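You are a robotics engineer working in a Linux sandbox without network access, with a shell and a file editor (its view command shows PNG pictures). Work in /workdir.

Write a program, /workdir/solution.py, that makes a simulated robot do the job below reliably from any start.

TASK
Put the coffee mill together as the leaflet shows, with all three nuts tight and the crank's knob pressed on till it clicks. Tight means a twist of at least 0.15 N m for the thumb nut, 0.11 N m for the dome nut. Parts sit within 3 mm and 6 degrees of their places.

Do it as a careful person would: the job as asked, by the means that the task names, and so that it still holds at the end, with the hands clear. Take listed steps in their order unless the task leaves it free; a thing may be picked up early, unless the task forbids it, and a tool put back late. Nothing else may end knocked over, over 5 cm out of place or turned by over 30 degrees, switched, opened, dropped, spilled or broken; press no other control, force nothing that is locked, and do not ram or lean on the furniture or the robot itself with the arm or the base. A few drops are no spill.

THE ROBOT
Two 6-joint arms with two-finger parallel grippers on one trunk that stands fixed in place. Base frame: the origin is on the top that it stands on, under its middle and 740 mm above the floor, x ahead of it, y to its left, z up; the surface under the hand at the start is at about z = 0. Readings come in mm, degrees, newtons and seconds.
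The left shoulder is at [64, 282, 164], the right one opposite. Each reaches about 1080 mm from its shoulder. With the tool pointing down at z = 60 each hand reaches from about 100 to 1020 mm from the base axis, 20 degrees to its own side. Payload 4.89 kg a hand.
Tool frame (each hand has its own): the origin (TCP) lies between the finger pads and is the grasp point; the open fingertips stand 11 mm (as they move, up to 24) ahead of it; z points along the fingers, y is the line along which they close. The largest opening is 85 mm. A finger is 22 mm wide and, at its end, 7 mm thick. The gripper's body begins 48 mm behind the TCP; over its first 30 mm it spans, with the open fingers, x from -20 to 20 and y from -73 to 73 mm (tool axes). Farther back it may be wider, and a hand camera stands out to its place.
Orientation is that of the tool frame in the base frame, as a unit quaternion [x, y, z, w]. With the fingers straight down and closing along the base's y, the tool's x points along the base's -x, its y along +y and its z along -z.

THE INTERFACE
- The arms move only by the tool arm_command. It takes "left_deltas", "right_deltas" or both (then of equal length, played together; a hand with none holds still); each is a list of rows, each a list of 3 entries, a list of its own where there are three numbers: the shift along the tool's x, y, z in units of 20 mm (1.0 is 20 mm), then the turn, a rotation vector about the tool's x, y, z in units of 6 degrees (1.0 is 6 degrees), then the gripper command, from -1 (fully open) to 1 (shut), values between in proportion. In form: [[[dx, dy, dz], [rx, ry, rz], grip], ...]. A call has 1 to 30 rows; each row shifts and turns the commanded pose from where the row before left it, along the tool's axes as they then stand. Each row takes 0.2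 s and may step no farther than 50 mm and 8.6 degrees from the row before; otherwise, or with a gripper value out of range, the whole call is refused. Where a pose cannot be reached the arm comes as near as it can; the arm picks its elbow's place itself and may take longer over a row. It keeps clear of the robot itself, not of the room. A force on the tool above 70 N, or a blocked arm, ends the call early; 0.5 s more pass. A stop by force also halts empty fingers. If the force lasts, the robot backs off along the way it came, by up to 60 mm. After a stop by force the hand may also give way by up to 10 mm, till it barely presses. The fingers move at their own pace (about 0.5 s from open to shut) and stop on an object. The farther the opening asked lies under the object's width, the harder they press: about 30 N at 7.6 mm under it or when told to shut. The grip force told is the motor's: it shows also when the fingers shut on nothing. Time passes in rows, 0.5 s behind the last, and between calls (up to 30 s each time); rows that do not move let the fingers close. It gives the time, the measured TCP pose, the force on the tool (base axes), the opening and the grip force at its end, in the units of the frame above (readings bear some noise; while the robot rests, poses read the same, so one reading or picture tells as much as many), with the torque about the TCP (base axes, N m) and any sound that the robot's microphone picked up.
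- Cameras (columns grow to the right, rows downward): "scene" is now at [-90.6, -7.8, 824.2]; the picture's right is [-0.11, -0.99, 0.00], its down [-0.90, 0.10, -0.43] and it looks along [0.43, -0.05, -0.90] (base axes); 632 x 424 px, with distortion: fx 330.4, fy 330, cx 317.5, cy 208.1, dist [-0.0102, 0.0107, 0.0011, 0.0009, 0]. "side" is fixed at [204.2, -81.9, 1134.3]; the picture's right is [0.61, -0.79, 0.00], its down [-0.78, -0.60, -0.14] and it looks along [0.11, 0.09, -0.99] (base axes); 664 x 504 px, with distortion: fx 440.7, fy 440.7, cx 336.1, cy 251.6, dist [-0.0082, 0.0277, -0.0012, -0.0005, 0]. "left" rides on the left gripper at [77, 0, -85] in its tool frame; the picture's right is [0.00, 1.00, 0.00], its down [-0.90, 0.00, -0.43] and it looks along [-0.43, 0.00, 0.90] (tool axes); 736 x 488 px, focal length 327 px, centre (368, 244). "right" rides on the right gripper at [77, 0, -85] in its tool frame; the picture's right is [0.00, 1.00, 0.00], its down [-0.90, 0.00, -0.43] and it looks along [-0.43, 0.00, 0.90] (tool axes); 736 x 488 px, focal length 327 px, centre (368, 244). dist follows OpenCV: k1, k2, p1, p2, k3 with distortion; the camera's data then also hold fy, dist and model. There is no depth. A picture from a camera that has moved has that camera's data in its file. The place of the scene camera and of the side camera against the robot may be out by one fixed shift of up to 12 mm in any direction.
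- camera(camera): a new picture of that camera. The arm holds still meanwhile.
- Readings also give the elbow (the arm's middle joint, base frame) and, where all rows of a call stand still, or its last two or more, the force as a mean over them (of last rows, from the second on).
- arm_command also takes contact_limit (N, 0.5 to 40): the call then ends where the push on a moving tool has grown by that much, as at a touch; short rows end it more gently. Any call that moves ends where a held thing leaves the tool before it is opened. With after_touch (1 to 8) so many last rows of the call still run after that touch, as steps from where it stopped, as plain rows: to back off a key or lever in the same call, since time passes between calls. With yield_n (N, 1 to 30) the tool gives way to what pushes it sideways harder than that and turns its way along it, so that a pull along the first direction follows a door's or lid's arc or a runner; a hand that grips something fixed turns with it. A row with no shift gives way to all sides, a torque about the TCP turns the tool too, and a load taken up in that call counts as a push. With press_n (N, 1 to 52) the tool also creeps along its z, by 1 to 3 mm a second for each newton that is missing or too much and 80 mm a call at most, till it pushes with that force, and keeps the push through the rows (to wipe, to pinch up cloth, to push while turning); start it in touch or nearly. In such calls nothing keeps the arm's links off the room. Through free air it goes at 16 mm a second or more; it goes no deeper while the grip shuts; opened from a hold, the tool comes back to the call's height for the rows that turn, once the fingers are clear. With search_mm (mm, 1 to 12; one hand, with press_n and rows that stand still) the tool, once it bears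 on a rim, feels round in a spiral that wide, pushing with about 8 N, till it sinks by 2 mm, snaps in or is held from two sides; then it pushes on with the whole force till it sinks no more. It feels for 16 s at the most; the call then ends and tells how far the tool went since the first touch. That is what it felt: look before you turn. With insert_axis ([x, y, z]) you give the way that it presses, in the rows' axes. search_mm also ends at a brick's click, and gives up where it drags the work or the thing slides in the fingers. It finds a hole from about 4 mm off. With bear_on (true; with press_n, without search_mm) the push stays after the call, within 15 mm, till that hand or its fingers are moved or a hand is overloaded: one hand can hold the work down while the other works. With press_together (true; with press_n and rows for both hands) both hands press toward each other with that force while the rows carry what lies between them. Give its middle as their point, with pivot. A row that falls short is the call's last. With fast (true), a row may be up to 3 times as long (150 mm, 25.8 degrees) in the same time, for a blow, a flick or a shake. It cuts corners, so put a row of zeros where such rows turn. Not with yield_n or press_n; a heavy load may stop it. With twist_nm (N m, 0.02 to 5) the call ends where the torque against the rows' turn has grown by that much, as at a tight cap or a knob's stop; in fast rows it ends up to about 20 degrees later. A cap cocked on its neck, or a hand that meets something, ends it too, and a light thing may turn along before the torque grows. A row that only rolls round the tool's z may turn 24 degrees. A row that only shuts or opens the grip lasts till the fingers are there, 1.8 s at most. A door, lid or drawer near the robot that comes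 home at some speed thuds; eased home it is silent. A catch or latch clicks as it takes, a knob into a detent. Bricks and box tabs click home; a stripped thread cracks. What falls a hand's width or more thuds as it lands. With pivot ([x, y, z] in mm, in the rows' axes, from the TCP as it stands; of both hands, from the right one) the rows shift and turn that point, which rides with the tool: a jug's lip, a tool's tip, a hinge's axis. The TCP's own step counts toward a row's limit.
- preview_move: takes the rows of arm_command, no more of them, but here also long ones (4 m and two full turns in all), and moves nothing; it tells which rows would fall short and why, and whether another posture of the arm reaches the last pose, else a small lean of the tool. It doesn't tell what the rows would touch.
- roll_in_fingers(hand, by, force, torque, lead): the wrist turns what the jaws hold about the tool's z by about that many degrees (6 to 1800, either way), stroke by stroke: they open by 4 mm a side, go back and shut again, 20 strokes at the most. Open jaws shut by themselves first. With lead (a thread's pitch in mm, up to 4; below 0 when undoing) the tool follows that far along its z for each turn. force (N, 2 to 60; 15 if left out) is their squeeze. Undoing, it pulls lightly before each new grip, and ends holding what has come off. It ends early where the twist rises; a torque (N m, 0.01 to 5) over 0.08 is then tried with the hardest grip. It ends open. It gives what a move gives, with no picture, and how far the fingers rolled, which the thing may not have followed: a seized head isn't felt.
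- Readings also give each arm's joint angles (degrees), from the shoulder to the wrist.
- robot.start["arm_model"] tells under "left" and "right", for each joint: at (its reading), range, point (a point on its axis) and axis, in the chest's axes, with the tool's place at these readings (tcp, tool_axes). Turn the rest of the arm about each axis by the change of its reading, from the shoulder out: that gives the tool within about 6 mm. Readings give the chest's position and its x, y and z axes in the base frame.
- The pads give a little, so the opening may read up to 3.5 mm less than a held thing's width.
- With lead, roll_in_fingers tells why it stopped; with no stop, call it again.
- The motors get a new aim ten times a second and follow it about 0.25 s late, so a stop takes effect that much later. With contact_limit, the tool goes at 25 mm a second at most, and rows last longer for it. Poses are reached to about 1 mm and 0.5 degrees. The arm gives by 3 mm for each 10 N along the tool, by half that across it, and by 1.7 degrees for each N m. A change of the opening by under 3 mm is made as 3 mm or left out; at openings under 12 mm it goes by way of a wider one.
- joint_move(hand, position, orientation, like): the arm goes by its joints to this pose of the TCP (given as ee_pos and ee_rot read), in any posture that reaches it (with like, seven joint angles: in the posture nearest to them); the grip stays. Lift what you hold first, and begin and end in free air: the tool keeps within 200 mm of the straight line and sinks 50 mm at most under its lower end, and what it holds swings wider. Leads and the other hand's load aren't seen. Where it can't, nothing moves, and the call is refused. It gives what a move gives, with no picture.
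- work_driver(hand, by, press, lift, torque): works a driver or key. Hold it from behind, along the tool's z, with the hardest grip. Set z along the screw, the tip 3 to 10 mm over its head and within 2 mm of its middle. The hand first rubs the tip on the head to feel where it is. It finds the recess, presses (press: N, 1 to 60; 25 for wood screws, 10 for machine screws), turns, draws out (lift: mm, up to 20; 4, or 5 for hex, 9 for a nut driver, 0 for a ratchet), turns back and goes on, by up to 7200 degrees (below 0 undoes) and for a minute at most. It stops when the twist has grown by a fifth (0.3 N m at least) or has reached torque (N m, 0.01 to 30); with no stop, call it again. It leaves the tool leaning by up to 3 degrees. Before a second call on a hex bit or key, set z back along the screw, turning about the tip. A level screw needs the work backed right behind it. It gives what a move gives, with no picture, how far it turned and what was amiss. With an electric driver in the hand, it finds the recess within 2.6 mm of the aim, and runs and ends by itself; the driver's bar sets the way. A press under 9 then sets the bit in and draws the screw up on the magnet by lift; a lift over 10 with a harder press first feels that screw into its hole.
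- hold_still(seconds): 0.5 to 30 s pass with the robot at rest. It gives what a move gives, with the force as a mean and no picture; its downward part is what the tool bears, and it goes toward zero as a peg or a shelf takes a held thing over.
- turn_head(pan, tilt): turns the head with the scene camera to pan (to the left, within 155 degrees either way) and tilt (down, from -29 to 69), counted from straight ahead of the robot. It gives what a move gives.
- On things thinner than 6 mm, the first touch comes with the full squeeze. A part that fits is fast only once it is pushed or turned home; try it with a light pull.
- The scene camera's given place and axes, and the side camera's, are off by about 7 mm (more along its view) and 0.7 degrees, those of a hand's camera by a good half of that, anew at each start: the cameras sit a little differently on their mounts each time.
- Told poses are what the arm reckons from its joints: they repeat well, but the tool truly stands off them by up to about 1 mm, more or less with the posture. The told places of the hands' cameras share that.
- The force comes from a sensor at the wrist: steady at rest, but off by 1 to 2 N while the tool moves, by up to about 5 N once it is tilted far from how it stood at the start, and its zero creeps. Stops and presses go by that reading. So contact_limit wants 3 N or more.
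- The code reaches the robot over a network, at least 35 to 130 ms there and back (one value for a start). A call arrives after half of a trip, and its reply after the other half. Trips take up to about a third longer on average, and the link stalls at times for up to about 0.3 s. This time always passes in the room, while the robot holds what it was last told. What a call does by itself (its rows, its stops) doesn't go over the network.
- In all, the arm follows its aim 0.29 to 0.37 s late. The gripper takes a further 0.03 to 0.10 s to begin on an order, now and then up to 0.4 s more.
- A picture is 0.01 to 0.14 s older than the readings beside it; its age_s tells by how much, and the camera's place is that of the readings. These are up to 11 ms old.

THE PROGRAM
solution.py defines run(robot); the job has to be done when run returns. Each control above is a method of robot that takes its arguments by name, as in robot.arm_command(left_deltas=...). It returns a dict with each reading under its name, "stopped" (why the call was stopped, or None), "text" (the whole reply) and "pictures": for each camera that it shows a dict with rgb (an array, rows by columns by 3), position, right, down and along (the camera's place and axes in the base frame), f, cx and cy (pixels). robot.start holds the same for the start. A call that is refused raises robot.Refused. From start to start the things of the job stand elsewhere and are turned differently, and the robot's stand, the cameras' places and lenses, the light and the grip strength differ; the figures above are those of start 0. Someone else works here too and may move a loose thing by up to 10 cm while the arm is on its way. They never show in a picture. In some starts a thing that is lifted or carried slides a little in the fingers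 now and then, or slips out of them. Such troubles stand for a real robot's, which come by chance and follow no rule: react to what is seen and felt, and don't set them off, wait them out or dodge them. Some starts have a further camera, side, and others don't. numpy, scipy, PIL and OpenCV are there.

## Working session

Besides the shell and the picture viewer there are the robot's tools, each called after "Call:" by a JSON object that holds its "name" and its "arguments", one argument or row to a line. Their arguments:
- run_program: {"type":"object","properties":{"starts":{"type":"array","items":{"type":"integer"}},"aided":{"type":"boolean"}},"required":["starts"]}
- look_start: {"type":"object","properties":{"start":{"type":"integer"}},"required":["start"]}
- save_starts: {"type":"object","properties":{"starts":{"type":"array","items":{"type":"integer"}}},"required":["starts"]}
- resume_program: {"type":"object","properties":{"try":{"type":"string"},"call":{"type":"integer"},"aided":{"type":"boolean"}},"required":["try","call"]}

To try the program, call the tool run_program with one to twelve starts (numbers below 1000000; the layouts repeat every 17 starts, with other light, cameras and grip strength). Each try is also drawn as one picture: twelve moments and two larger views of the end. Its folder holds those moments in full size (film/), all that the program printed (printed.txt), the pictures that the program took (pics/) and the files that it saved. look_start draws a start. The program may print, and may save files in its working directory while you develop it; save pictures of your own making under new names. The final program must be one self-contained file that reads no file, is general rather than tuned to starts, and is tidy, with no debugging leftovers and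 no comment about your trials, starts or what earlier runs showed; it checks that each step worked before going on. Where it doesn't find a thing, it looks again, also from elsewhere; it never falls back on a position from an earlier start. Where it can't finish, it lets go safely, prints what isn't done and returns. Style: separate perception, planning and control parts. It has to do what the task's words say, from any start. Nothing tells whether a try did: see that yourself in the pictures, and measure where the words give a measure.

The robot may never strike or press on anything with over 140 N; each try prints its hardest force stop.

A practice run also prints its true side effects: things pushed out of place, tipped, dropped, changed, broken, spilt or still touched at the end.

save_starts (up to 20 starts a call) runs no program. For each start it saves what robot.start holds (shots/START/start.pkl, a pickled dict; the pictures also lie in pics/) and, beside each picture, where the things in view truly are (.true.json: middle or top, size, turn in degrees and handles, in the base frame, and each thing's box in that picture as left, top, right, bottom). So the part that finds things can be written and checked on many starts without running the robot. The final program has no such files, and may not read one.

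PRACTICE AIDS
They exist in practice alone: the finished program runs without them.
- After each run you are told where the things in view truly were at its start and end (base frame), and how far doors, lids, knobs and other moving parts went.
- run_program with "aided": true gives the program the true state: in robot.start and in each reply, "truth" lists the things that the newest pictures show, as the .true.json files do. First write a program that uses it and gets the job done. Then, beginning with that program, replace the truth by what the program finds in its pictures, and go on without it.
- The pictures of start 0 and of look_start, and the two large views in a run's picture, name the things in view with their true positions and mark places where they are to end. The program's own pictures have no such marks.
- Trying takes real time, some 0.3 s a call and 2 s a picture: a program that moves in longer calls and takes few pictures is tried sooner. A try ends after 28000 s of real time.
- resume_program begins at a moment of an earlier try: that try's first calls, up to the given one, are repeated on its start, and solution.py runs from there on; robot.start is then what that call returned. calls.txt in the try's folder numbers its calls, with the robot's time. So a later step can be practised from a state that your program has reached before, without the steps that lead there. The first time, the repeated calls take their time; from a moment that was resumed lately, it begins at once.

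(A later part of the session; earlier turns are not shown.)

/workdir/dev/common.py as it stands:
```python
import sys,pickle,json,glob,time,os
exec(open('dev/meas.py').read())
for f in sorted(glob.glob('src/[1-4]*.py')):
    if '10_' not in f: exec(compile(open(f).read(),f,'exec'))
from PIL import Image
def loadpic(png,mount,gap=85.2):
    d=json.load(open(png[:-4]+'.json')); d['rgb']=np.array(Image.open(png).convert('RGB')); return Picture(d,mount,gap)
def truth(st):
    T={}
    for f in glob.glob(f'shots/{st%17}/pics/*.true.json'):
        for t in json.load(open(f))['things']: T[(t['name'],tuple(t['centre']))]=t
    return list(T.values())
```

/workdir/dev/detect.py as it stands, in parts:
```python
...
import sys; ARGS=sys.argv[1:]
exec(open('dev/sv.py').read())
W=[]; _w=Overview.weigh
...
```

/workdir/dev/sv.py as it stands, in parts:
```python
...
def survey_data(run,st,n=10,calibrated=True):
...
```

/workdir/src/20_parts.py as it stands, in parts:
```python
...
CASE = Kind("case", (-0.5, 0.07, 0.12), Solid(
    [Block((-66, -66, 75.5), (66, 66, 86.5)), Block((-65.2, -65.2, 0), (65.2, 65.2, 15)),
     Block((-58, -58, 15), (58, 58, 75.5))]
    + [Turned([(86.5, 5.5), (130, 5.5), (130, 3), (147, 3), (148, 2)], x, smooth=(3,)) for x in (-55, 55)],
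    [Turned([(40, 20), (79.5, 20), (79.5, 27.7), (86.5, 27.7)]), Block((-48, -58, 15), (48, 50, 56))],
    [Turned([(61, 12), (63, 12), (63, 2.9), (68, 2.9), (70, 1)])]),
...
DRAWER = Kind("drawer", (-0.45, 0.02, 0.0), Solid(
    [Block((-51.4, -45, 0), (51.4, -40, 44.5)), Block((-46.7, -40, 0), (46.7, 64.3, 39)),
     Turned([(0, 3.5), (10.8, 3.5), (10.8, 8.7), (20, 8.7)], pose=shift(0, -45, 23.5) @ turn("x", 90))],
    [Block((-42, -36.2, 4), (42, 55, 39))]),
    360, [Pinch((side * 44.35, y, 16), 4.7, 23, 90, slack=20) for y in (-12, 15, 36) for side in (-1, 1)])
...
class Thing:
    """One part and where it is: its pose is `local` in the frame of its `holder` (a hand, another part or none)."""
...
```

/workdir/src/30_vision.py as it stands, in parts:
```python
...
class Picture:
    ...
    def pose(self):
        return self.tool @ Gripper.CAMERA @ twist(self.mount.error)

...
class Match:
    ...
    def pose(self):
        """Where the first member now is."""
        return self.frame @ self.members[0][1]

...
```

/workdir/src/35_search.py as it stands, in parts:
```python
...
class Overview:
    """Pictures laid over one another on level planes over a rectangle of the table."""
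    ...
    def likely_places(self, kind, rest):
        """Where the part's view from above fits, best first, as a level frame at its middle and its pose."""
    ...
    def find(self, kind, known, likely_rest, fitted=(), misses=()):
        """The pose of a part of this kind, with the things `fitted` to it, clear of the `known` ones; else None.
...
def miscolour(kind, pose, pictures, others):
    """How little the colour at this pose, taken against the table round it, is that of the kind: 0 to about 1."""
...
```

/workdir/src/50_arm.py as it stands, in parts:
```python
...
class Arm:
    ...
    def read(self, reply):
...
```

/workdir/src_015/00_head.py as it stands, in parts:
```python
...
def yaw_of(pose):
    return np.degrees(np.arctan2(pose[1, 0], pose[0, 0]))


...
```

View /workdir/runs/018_start108/film.png

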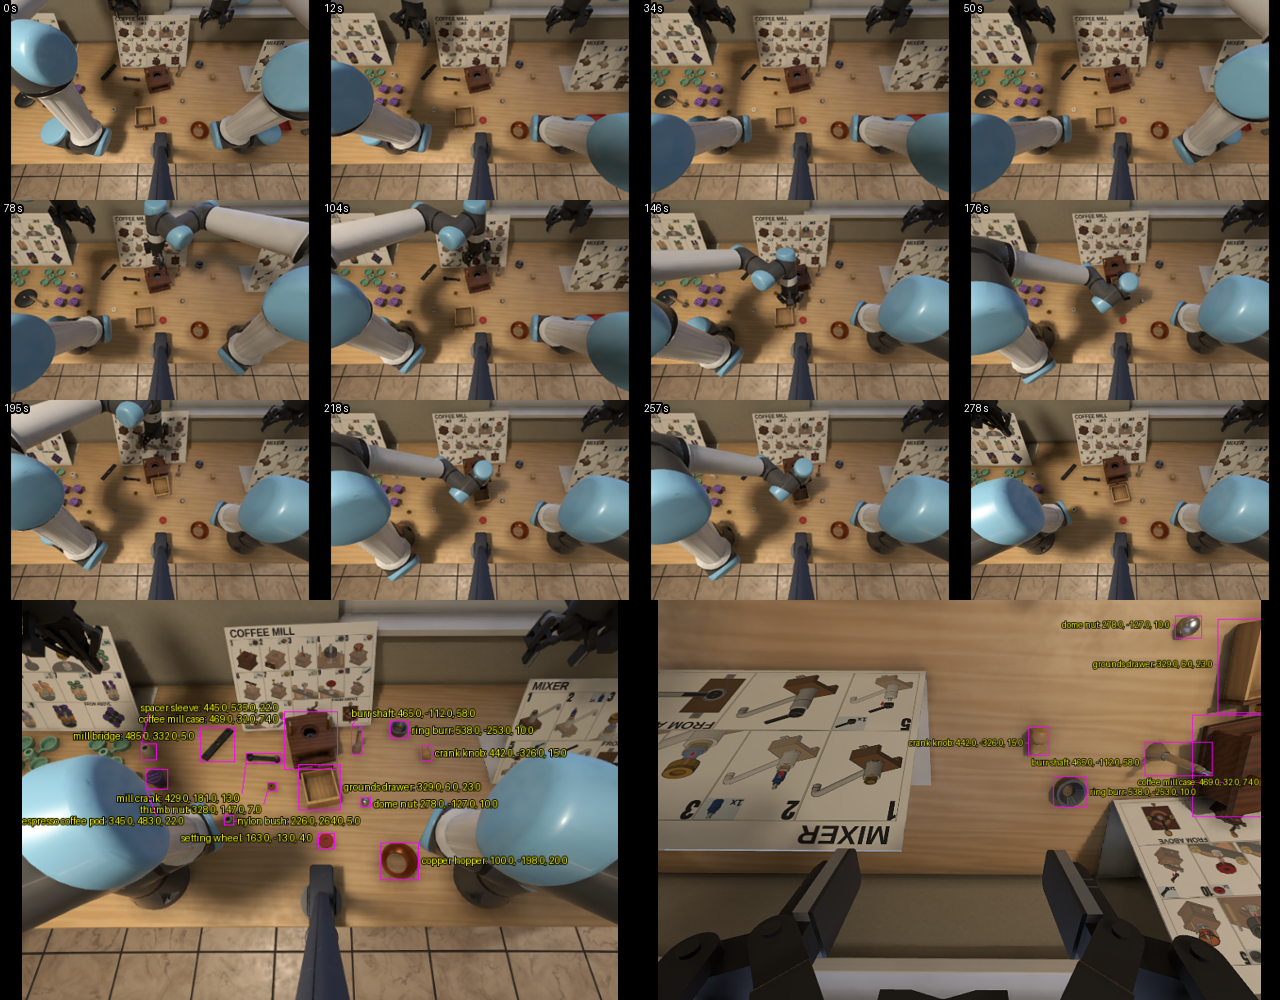

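```bash
cd /workdir && cat > /tmp/t.py <<'EOF'
exec(open('dev/sv.py').read())
_w=Overview.weigh
def weigh(o,kind,frame,pose,*a):
    r=_w(o,kind,frame,pose,*a); print('   from',pose[:2,3].round(),round(yaw_of(pose)),'->',r[1][:2,3].round(),round(yaw_of(r[1])),'%.2f'%r[0]); return r
Overview.weigh=weigh
for run,st in (('018',108),('018',107),('018',119)):
    P,_,T=survey_data(run,st,12); O=Overview(P,(0,-600),(640,600)); print([(t['centre'],t['yaw']) for t in T if 'drawer' in t['name']])
    c=O.find(CASE,[],CASE.usual_rest); print('--'); O.find(DRAWER,[Thing(CASE,c)],DRAWER.usual_rest)
    if st==108:
        for f,p in itertools.islice(O.likely_places(DRAWER,np.eye(4)),14): print('cand',p[:2,3].round(),round(yaw_of(p)),'%.2f'%miscolour(DRAWER,p,P,[(CASE.solid,c)]))
EOF
python3 /tmp/t.py; python3 dev/ev.py 018:108:45 018:108:51 018:108:60 018:108:43
```

```text
[([169.0, 88.0, 23.0], -85.0)]
   from [404.  18.] -165 -> [405.  18.] -165 0.55
   from [406.  18.] -74 -> [405.  18.] -75 0.64
   from [406.  18.] 106 -> [405.  18.] 105 0.65
   from [406.  18.] 15 -> [405.  18.] 15 0.55
   from [404.  18.] -178 -> [405.  18.] -169 0.44
   from [406.  18.] -15 -> [405.  18.] -9 0.21
--
   from [196.  88.] 92 -> [197.  90.] 95 0.56
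   from [178.  90.] -86 -> [176.  88.] -85 0.56
   from [186.  80.] 3 -> [184.  83.] 5 0.37
   from [186.  84.] -2 -> [184.  83.] 5 0.37
   from [182.  90.] 179 -> [180.  93.] -176 0.36
   from [180.  92.] -178 -> [178.  95.] -176 0.37
cand [196.  88.] 92 0.02
cand [178.  90.] -86 0.00
cand [186.  80.] 3 0.00
cand [186.  84.] -2 0.00
cand [182.  90.] 179 0.00
cand [180.  92.] -178 0.00
cand [556. 210.] -92 0.22
cand [ 568. -124.] 0 0.26
cand [ 104. -208.] -129 0.05
cand [556. 214.] 176 0.30
cand [ 566. -124.] -2 0.27
cand [ 106. -204.] -109 0.07
cand [ 112. -212.] 115 0.05
cand [476. 276.] 150 0.10
[([81.0, 187.0, 23.0], 47.0)]
   from [346.  -8.] -123 -> [346.  -8.] -123 0.72
   from [346.  -8.] 57 -> [346.  -8.] 57 0.72
   from [346.  -8.] 148 -> [346.  -8.] 147 0.62
   from [346.  -8.] -32 -> [346.  -8.] -33 0.62
   from [346.  -8.] 62 -> [346.  -8.] 57 0.72
   from [346.  -6.] -116 -> [346.  -8.] -123 0.72
--
   from [ 84. 200.] 136 -> [ 84. 200.] 137 0.30
   from [ 86. 188.] 49 -> [ 81. 187.] 47 0.66
   from [ 72. 188.] -46 -> [ 72. 186.] -46 0.43
   from [ 72. 198.] -132 -> [ 69. 198.] -130 0.45
   from [ 388. -180.] 46 -> [ 388. -179.] 48 0.03
   from [ 392. -186.] -129 -> [ 392. -182.] -123 0.11
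[([187.0, 174.0, 23.0], 173.0)]
   from [254.   8.] 86 -> [255.   8.] 87 0.60
   from [254.   8.] -94 -> [255.   8.] -93 0.60
   from [254.   8.] -3 -> [255.   8.] -3 0.52
   from [254.   8.] 177 -> [255.   8.] 177 0.52
   from [254.   6.] 0 -> [255.   8.] -3 0.52
   from [256.   8.] -175 -> [255.   8.] 177 0.52
--
   from [190. 174.] 173 -> [188. 174.] 173 0.68
   from [192. 164.] 78 -> [195. 166.] 83 0.39
   from [190. 162.] -98 -> [187. 166.] -95 0.36
   from [188. 156.] -8 -> [186. 155.] -7 0.49
   from [186. 180.] -178 -> [189. 174.] 173 0.68
   from [198. 170.] -178 -> [193. 173.] 173 0.54
```

```bash
cd /workdir && wc -l src/*.py && cat src/00_head.py src/10_solids.py src/15_gripper.py
```

```text
   103 src/00_head.py
   192 src/10_solids.py
    49 src/15_gripper.py
   205 src/20_parts.py
   276 src/30_vision.py
   170 src/35_search.py
   332 src/40_planning.py
   107 src/50_arm.py
   273 src/60_hands.py
   130 src/65_scout.py
   500 src/70_job.py
  2337 total
"""Assembles the coffee mill, step by step as its leaflet shows.

The file has four parts: geometry (poses and solid models), perception (finding
and measuring things in pictures), planning (reach, clearance, choice of grasps)
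and control (arm commands and the assembly steps).  Lengths are in mm, angles in
degrees, forces in N; poses are 4 x 4 matrices in the robot's base frame.
"""
import contextlib
import copy
import functools
import itertools
import typing

import cv2
import numpy as np
from scipy import ndimage
from scipy.optimize import least_squares
from scipy.spatial.transform import Rotation

HANDS = ("left", "right")


class StepFailed(Exception):
    """A step did not work out; the message says what was seen or felt."""


# =============================================================================
# Geometry
# =============================================================================

def shift(x=0.0, y=0.0, z=0.0):
    pose = np.eye(4)
    pose[:3, 3] = x, y, z
    return pose


def turn(axis, degrees):
    c, s = np.cos(np.radians(degrees)), np.sin(np.radians(degrees))
    i, j = {"x": (1, 2), "y": (2, 0), "z": (0, 1)}[axis]
    pose = np.eye(4)
    pose[i, i], pose[i, j], pose[j, i], pose[j, j] = c, -s, s, c
    return pose


def twist(values):
    """Pose from a shift (3 values) and a rotation vector in degrees (3 values)."""
    pose = shift(*values[:3])
    pose[:3, :3] = cv2.Rodrigues(np.radians(np.asarray(values[3:], float)))[0]
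    return pose


def untwist(pose):
    return np.r_[pose[:3, 3], Rotation.from_matrix(pose[:3, :3]).as_rotvec(degrees=True)]


def inverse(pose):
    back = np.eye(4)
    back[:3, :3] = pose[:3, :3].T
    back[:3, 3] = -pose[:3, :3].T @ pose[:3, 3]
    return back


def apply(pose, points):
    return np.asarray(points, float) @ pose[:3, :3].T + pose[:3, 3]


def flat_pose(x, y, yaw=0.0, z=0.0):
    return shift(x, y, z) @ turn("z", yaw)


def yaw_of(pose):
    return np.degrees(np.arctan2(pose[1, 0], pose[0, 0]))


def wrap(degrees, period=360.0):
    return (degrees + period / 2) % period - period / 2


def unit(vector):
    return vector / np.maximum(np.linalg.norm(vector, axis=-1, keepdims=True), 1e-9)


def tool_pose(point, yaw=0.0, lean=0.0):
    """Fingers down at `point`; the camera faces along `yaw`, and `lean` tips the fingers that way."""
    return shift(*point) @ turn("z", yaw) @ turn("y", 180.0 - lean)


def tool_yaw(pose):
    return np.degrees(np.arctan2(-pose[0, 1], pose[1, 1]))


def raised(pose, height):
    return shift(z=height) @ pose


def between(start, end, step=40.0, swing=8.0):
    """Poses along the straight way from `start` (left out) to `end`."""
    travel = end[:3, 3] - start[:3, 3]
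    spin = untwist(inverse(start) @ end)[3:]
    count = int(max(1, np.ceil(np.linalg.norm(travel) / step), np.ceil(np.linalg.norm(spin) / swing)))
    return [shift(*(travel * k / count)) @ start @ twist(np.r_[0, 0, 0, spin * k / count])
            for k in range(1, count + 1)]


class Block:
    """A box between two corners."""

    def __init__(self, low, high):
        self.low, self.high = np.array(low, float), np.array(high, float)

    def distance(self, points):
        gaps = np.maximum(self.low - points, points - self.high)
        return np.linalg.norm(np.maximum(gaps, 0), axis=-1) + np.minimum(gaps.max(axis=-1), 0)

    def crossing(self, points, eye):
        """How far from each point its line of sight to `eye` enters the box and leaves it."""
        with np.errstate(divide="ignore", invalid="ignore"):
            bounds = np.array([self.low - points, self.high - points]) / unit(eye - points)
        leave = np.minimum(bounds.max(axis=0).min(axis=1), np.linalg.norm(eye - points, axis=1))
        return np.maximum(bounds.min(axis=0).max(axis=1), 0), leave

    def hides(self, points, eye):
        enter, leave = self.crossing(points, eye)
        return leave > enter

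    def skin(self, step):
        """Points all over the faces."""
        axes = [np.linspace(a, b, 2 + int((b - a) / step)) for a, b in zip(self.low, self.high)]
        points = np.stack(np.meshgrid(*axes), -1).reshape(-1, 3)
        return points[self.distance(points) > -1e-6]

    def creases(self, spacing):
        for axis in range(3):
            length = self.high[axis] - self.low[axis]
            count = max(1, int(length / spacing))
            others = [k for k in range(3) if k != axis]
            for corner in itertools.product(*[(self.low[k], self.high[k]) for k in others]):
                points = np.empty((count, 3))
                points[:, others] = corner
                points[:, axis] = self.low[axis] + (np.arange(count) + 0.5) * length / count
                yield points, np.tile(np.eye(3)[axis], (count, 1))

    def flanks(self, eye, spacing):
        return []


class Turned:
    """A body of revolution about its own z axis, from (height, radius) pairs, bottom first."""

    def __init__(self, profile, x=0.0, y=0.0, pose=None, smooth=()):
        self.z, self.r = np.array(profile, float).T
        self.pose = shift(x, y) if pose is None else pose
        self.back = inverse(self.pose)
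        self.smooth = smooth
        self.slope = np.arctan2(-np.diff(self.r), np.diff(self.z))
        corners = apply(self.pose, list(itertools.product(*[(-self.r.max(), self.r.max())] * 2, self.z[[0, -1]])))
        self.low, self.high = corners.min(axis=0), corners.max(axis=0)

    def distance(self, points):
        local = apply(self.back, points)
        z, r = local[..., 2], np.hypot(local[..., 0], local[..., 1])
        nearest = np.full(z.shape, np.inf)
        heights, radii = np.r_[self.z[0], self.z, self.z[-1]], np.r_[0, self.r, 0]
        for z0, r0, dz, dr in zip(heights, radii, np.diff(heights), np.diff(radii)):
            along = np.clip(((z - z0) * dz + (r - r0) * dr) / max(dz * dz + dr * dr, 1e-9), 0, 1)
            nearest = np.minimum(nearest, np.hypot(z - z0 - along * dz, r - r0 - along * dr))
        return np.where(r < np.interp(z, self.z, self.r, left=-1, right=-1), -nearest, nearest)

    def placed(self, z, r, angle, rise, spread, spin):
        c, s = np.cos(angle), np.sin(angle)
        points = np.stack(np.broadcast_arrays(r * c, r * s, z), -1)
        tangents = np.stack(np.broadcast_arrays(spread * c - spin * s, spread * s + spin * c, rise + 0 * z), -1)
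        return apply(self.pose, points), unit(tangents) @ self.pose[:3, :3].T

    def creases(self, spacing):
        for k, (z, r) in enumerate(zip(self.z, self.r)):
            if k not in self.smooth and r > 0:
                angles = np.linspace(0, 2 * np.pi, max(10, int(2 * np.pi * r / spacing)), endpoint=False)
                yield self.placed(z, r, angles, 0.0, 0.0, 1.0)

    def flanks(self, eye, spacing):
        """The outline that the curved faces have as seen from `eye`."""
        eye = apply(self.back, eye)
        reach, bearing = max(np.hypot(eye[0], eye[1]), 1e-6), np.arctan2(eye[1], eye[0])

        def grazing(z, r, slope):
            return (r - (eye[2] - z) * np.tan(slope)) / reach

        for k, slope in enumerate(self.slope):
            dz, dr = self.z[k + 1] - self.z[k], self.r[k + 1] - self.r[k]
            cosine = grazing(self.z[k], self.r[k], slope) if dz > 0.01 else 2.0
            if abs(cosine) < 1:
                count = max(1, int(np.hypot(dz, dr) / spacing))
                share = (np.arange(count) + 0.5) / count
                for angle in (bearing - np.arccos(cosine), bearing + np.arccos(cosine)):
                    yield self.placed(self.z[k] + share * dz, self.r[k] + share * dr, angle, dz, dr, 0.0)
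        for k in self.smooth:
            angles = np.linspace(0, 2 * np.pi, max(10, int(2 * np.pi * self.r[k] / spacing)), endpoint=False)
            below, above = (np.cos(angles - bearing) > grazing(self.z[k], self.r[k], s) for s in self.slope[k - 1:k + 1])
            yield self.placed(self.z[k], self.r[k], angles[below != above], 0.0, 0.0, 1.0)


class Solid:
    """Bodies, less cuts, plus inserts; gives distances to it and the edges that a camera sees of it."""

    def __init__(self, bodies, cuts=(), inserts=(), spacing=2.5):
        self.bodies, self.cuts, self.inserts, self.spacing = list(bodies), list(cuts), list(inserts), spacing
        self.low = np.min([b.low for b in self.bodies + self.inserts], axis=0)
        self.high = np.max([b.high for b in self.bodies + self.inserts], axis=0)
        self.box = Block(self.low, self.high)
        self.middle, self.radius = (self.low + self.high) / 2, np.linalg.norm(self.high - self.low) / 2
        self.creases = self.on_surface(
            [c for b in self.bodies + self.cuts + self.inserts for c in b.creases(spacing)])

    def distance(self, points):
        result = np.min([b.distance(points) for b in self.bodies], axis=0)
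        for cut in self.cuts:
            result = np.maximum(result, -cut.distance(points))
        for insert in self.inserts:
            result = np.minimum(result, insert.distance(points))
        return result

    def on_surface(self, samples):
        points, tangents = (np.vstack([s[k] for s in samples] + [np.zeros((0, 3))]) for k in (0, 1))
        keep = np.abs(self.distance(points)) < 0.02
        return points[keep], tangents[keep]

    def voxels(self):
        """Cell size and, for each cell of the bounding box, whether it lies in the material."""
        cell = max(0.4, self.radius / 130)
        axes = [np.arange(a + cell / 2, b, cell, dtype=np.float32) for a, b in zip(self.low, self.high)]
        filled = [self.distance(np.stack(np.meshgrid([x], *axes[1:], indexing="ij"), -1))[0] < -0.9 * cell
                  for x in axes[0]]
        return cell, np.pad(filled, 1)

    def skin(self):
        """Points all over the surface, a little over a millimetre apart."""
        cell, filled = self.voxels
        outer = ndimage.binary_dilation(filled)
        points = self.low + cell * (np.argwhere(outer & ~filled) - 0.5)
        return points[np.unique(np.round(points / 1.1), axis=0, return_index=True)[1]]

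    def hides(self, points, eye):
        """Which of the points lie behind this solid, as seen from `eye`."""
        rays = unit(eye - points)
        enter, leave = self.box.crossing(points, eye)
        behind = leave > enter
        if behind.any():
            cell, filled = self.voxels
            way = enter[behind, None] + (leave - enter)[behind, None] * np.linspace(0, 1, 60) ** 1.5
            index = ((points[behind, None] + way[..., None] * rays[behind, None] - self.low) / cell + 1).astype(int)
            behind[behind] = filled[tuple(np.clip(index, 0, np.array(filled.shape) - 1).T)].any(axis=0)
        return behind

    def edges(self, eye):
        """Points on the edges that are seen from `eye`, and the edges' directions there."""
        flanks = self.on_surface([f for b in self.bodies + self.inserts for f in b.flanks(eye, self.spacing)])
        points, tangents = (np.vstack(pair) for pair in zip(self.creases, flanks))
        seen = ~self.hides(points, eye)
        return points[seen], tangents[seen]


def beads(capsules, count=5):
    """Points along capsules (rows of two ends and a radius), and their radii."""
    return np.linspace(capsules[:, :3], capsules[:, 3:6], count).reshape(-1, 3), np.tile(capsules[:, 6], count)


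class Limbs:
    """Capsules that stand between a camera and the table."""

    def __init__(self, capsules):
        self.centres, self.radii = beads(capsules, 12)

    def hides(self, points, eye):
        offsets = self.centres - eye
        along = unit(points - eye) @ offsets.T
        return ((along > 0) & ((offsets ** 2).sum(axis=1) - along ** 2 < (self.radii + 10) ** 2)).any(axis=-1)


class Chart:
    """A grid of cells over a rectangle of the table."""

    def __init__(self, cell, low, high):
        self.cell, self.corner = cell, np.array(low, float)
        self.shape = tuple(((high - self.corner) / cell).astype(int))

    def cells(self, points):
        index = ((points[..., :2] - self.corner) / self.cell + 0.5).astype(int)
        return np.clip(index[..., 0], 0, self.shape[0] - 1), np.clip(index[..., 1], 0, self.shape[1] - 1)

    def places(self):
        return self.corner + self.cell * np.moveaxis(np.indices(self.shape, np.float32), 0, -1)

class Gripper:
    """Shape of a hand in its tool frame, for an opening `gap`."""
    OPEN = 85.2
    CAMERA = np.array([[0.0, -0.9026, -0.4305, 77.0], [1.0, 0.0, 0.0, 0.0],
                       [0.0, -0.4305, 0.9026, -85.0], [0.0, 0.0, 0.0, 1.0]])

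    @staticmethod
    def tip(gap):
        """How far the fingertips stand ahead of the TCP."""
        return 11.0 + 0.95 * (np.sqrt(57.15 ** 2 - (gap / 2 - 5.0) ** 2) - 43.04)

    @classmethod
    def fingers(cls, gap):
        """Boxes round the two pads, then round their links and the palm."""
        tip, face = cls.tip(gap), gap / 2
        spans = [(11, face, face + 7.5, tip - 37.5, tip), (8, face + 7, face + 12, tip - 20, tip - 6),
                 (8, face + 7, face + 17, tip - 40, tip - 20), (14, face + 3, face + 31, tip - 55, tip - 38),
                 (20, max(face, 10), max(face + 31, 46), tip - 68, tip - 48),
                 (20, 10, max(face + 31, 64), -95, tip - 66)]
        return [Block((-x, min(s * a, s * b), z0), (x, max(s * a, s * b), z1))
                for x, a, b, z0, z1 in spans for s in (-1, 1)] + [Block((-20, -32, -80), (20, 32, -48))]

    @classmethod
    @functools.cache
    def skin(cls, gap):
        """Points all over the hand, with its housing and camera."""
        housing = [Block((-38, -22, -140), (38, 22, -76)), Block((-26, -36, -140), (26, 36, -76)),
                   Block((-56, -18, -124), (-33, 18, -80)), Block((58, -18, -120), (100, 18, -77))]
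        fingers = cls.fingers(gap)
        return np.vstack([b.skin(4) for b in fingers[:4]] + [b.skin(8) for b in fingers[4:]]
                         + [b.skin(12) for b in housing]).astype(np.float32)


class Pads:
    """The crisp edges of the finger pads, from which a hand camera learns how it sits on its mount."""
    LINES = np.array([[(-11, 0.11, -36), (-11, 0.10, -7)], [(-6, -0.22, 0), (6, -0.22, 0)],
                      [(9.84, 0.7, -1.16), (9.84, 5.5, -1.16)], [(11, 6.72, -36), (11, 6.72, -7)],
                      [(11, 1.62, -36), (11, 1.62, -7)], [(11, 1.8, -36.8), (11, 6.0, -36.8)]])

    def __init__(self, gap):
        runs = [np.linspace(a, b, max(4, int(np.linalg.norm(b - a)))) for a, b in self.LINES]
        points = np.vstack(runs) + [0, gap / 2, Gripper.tip(gap)]
        tangents = np.vstack([unit(np.gradient(run, axis=0)) for run in runs])
        self.samples = np.vstack([points, points * [1, -1, 1]]), np.vstack([tangents, tangents * [1, -1, 1]])

    def edges(self, eye):
        return self.samples
```

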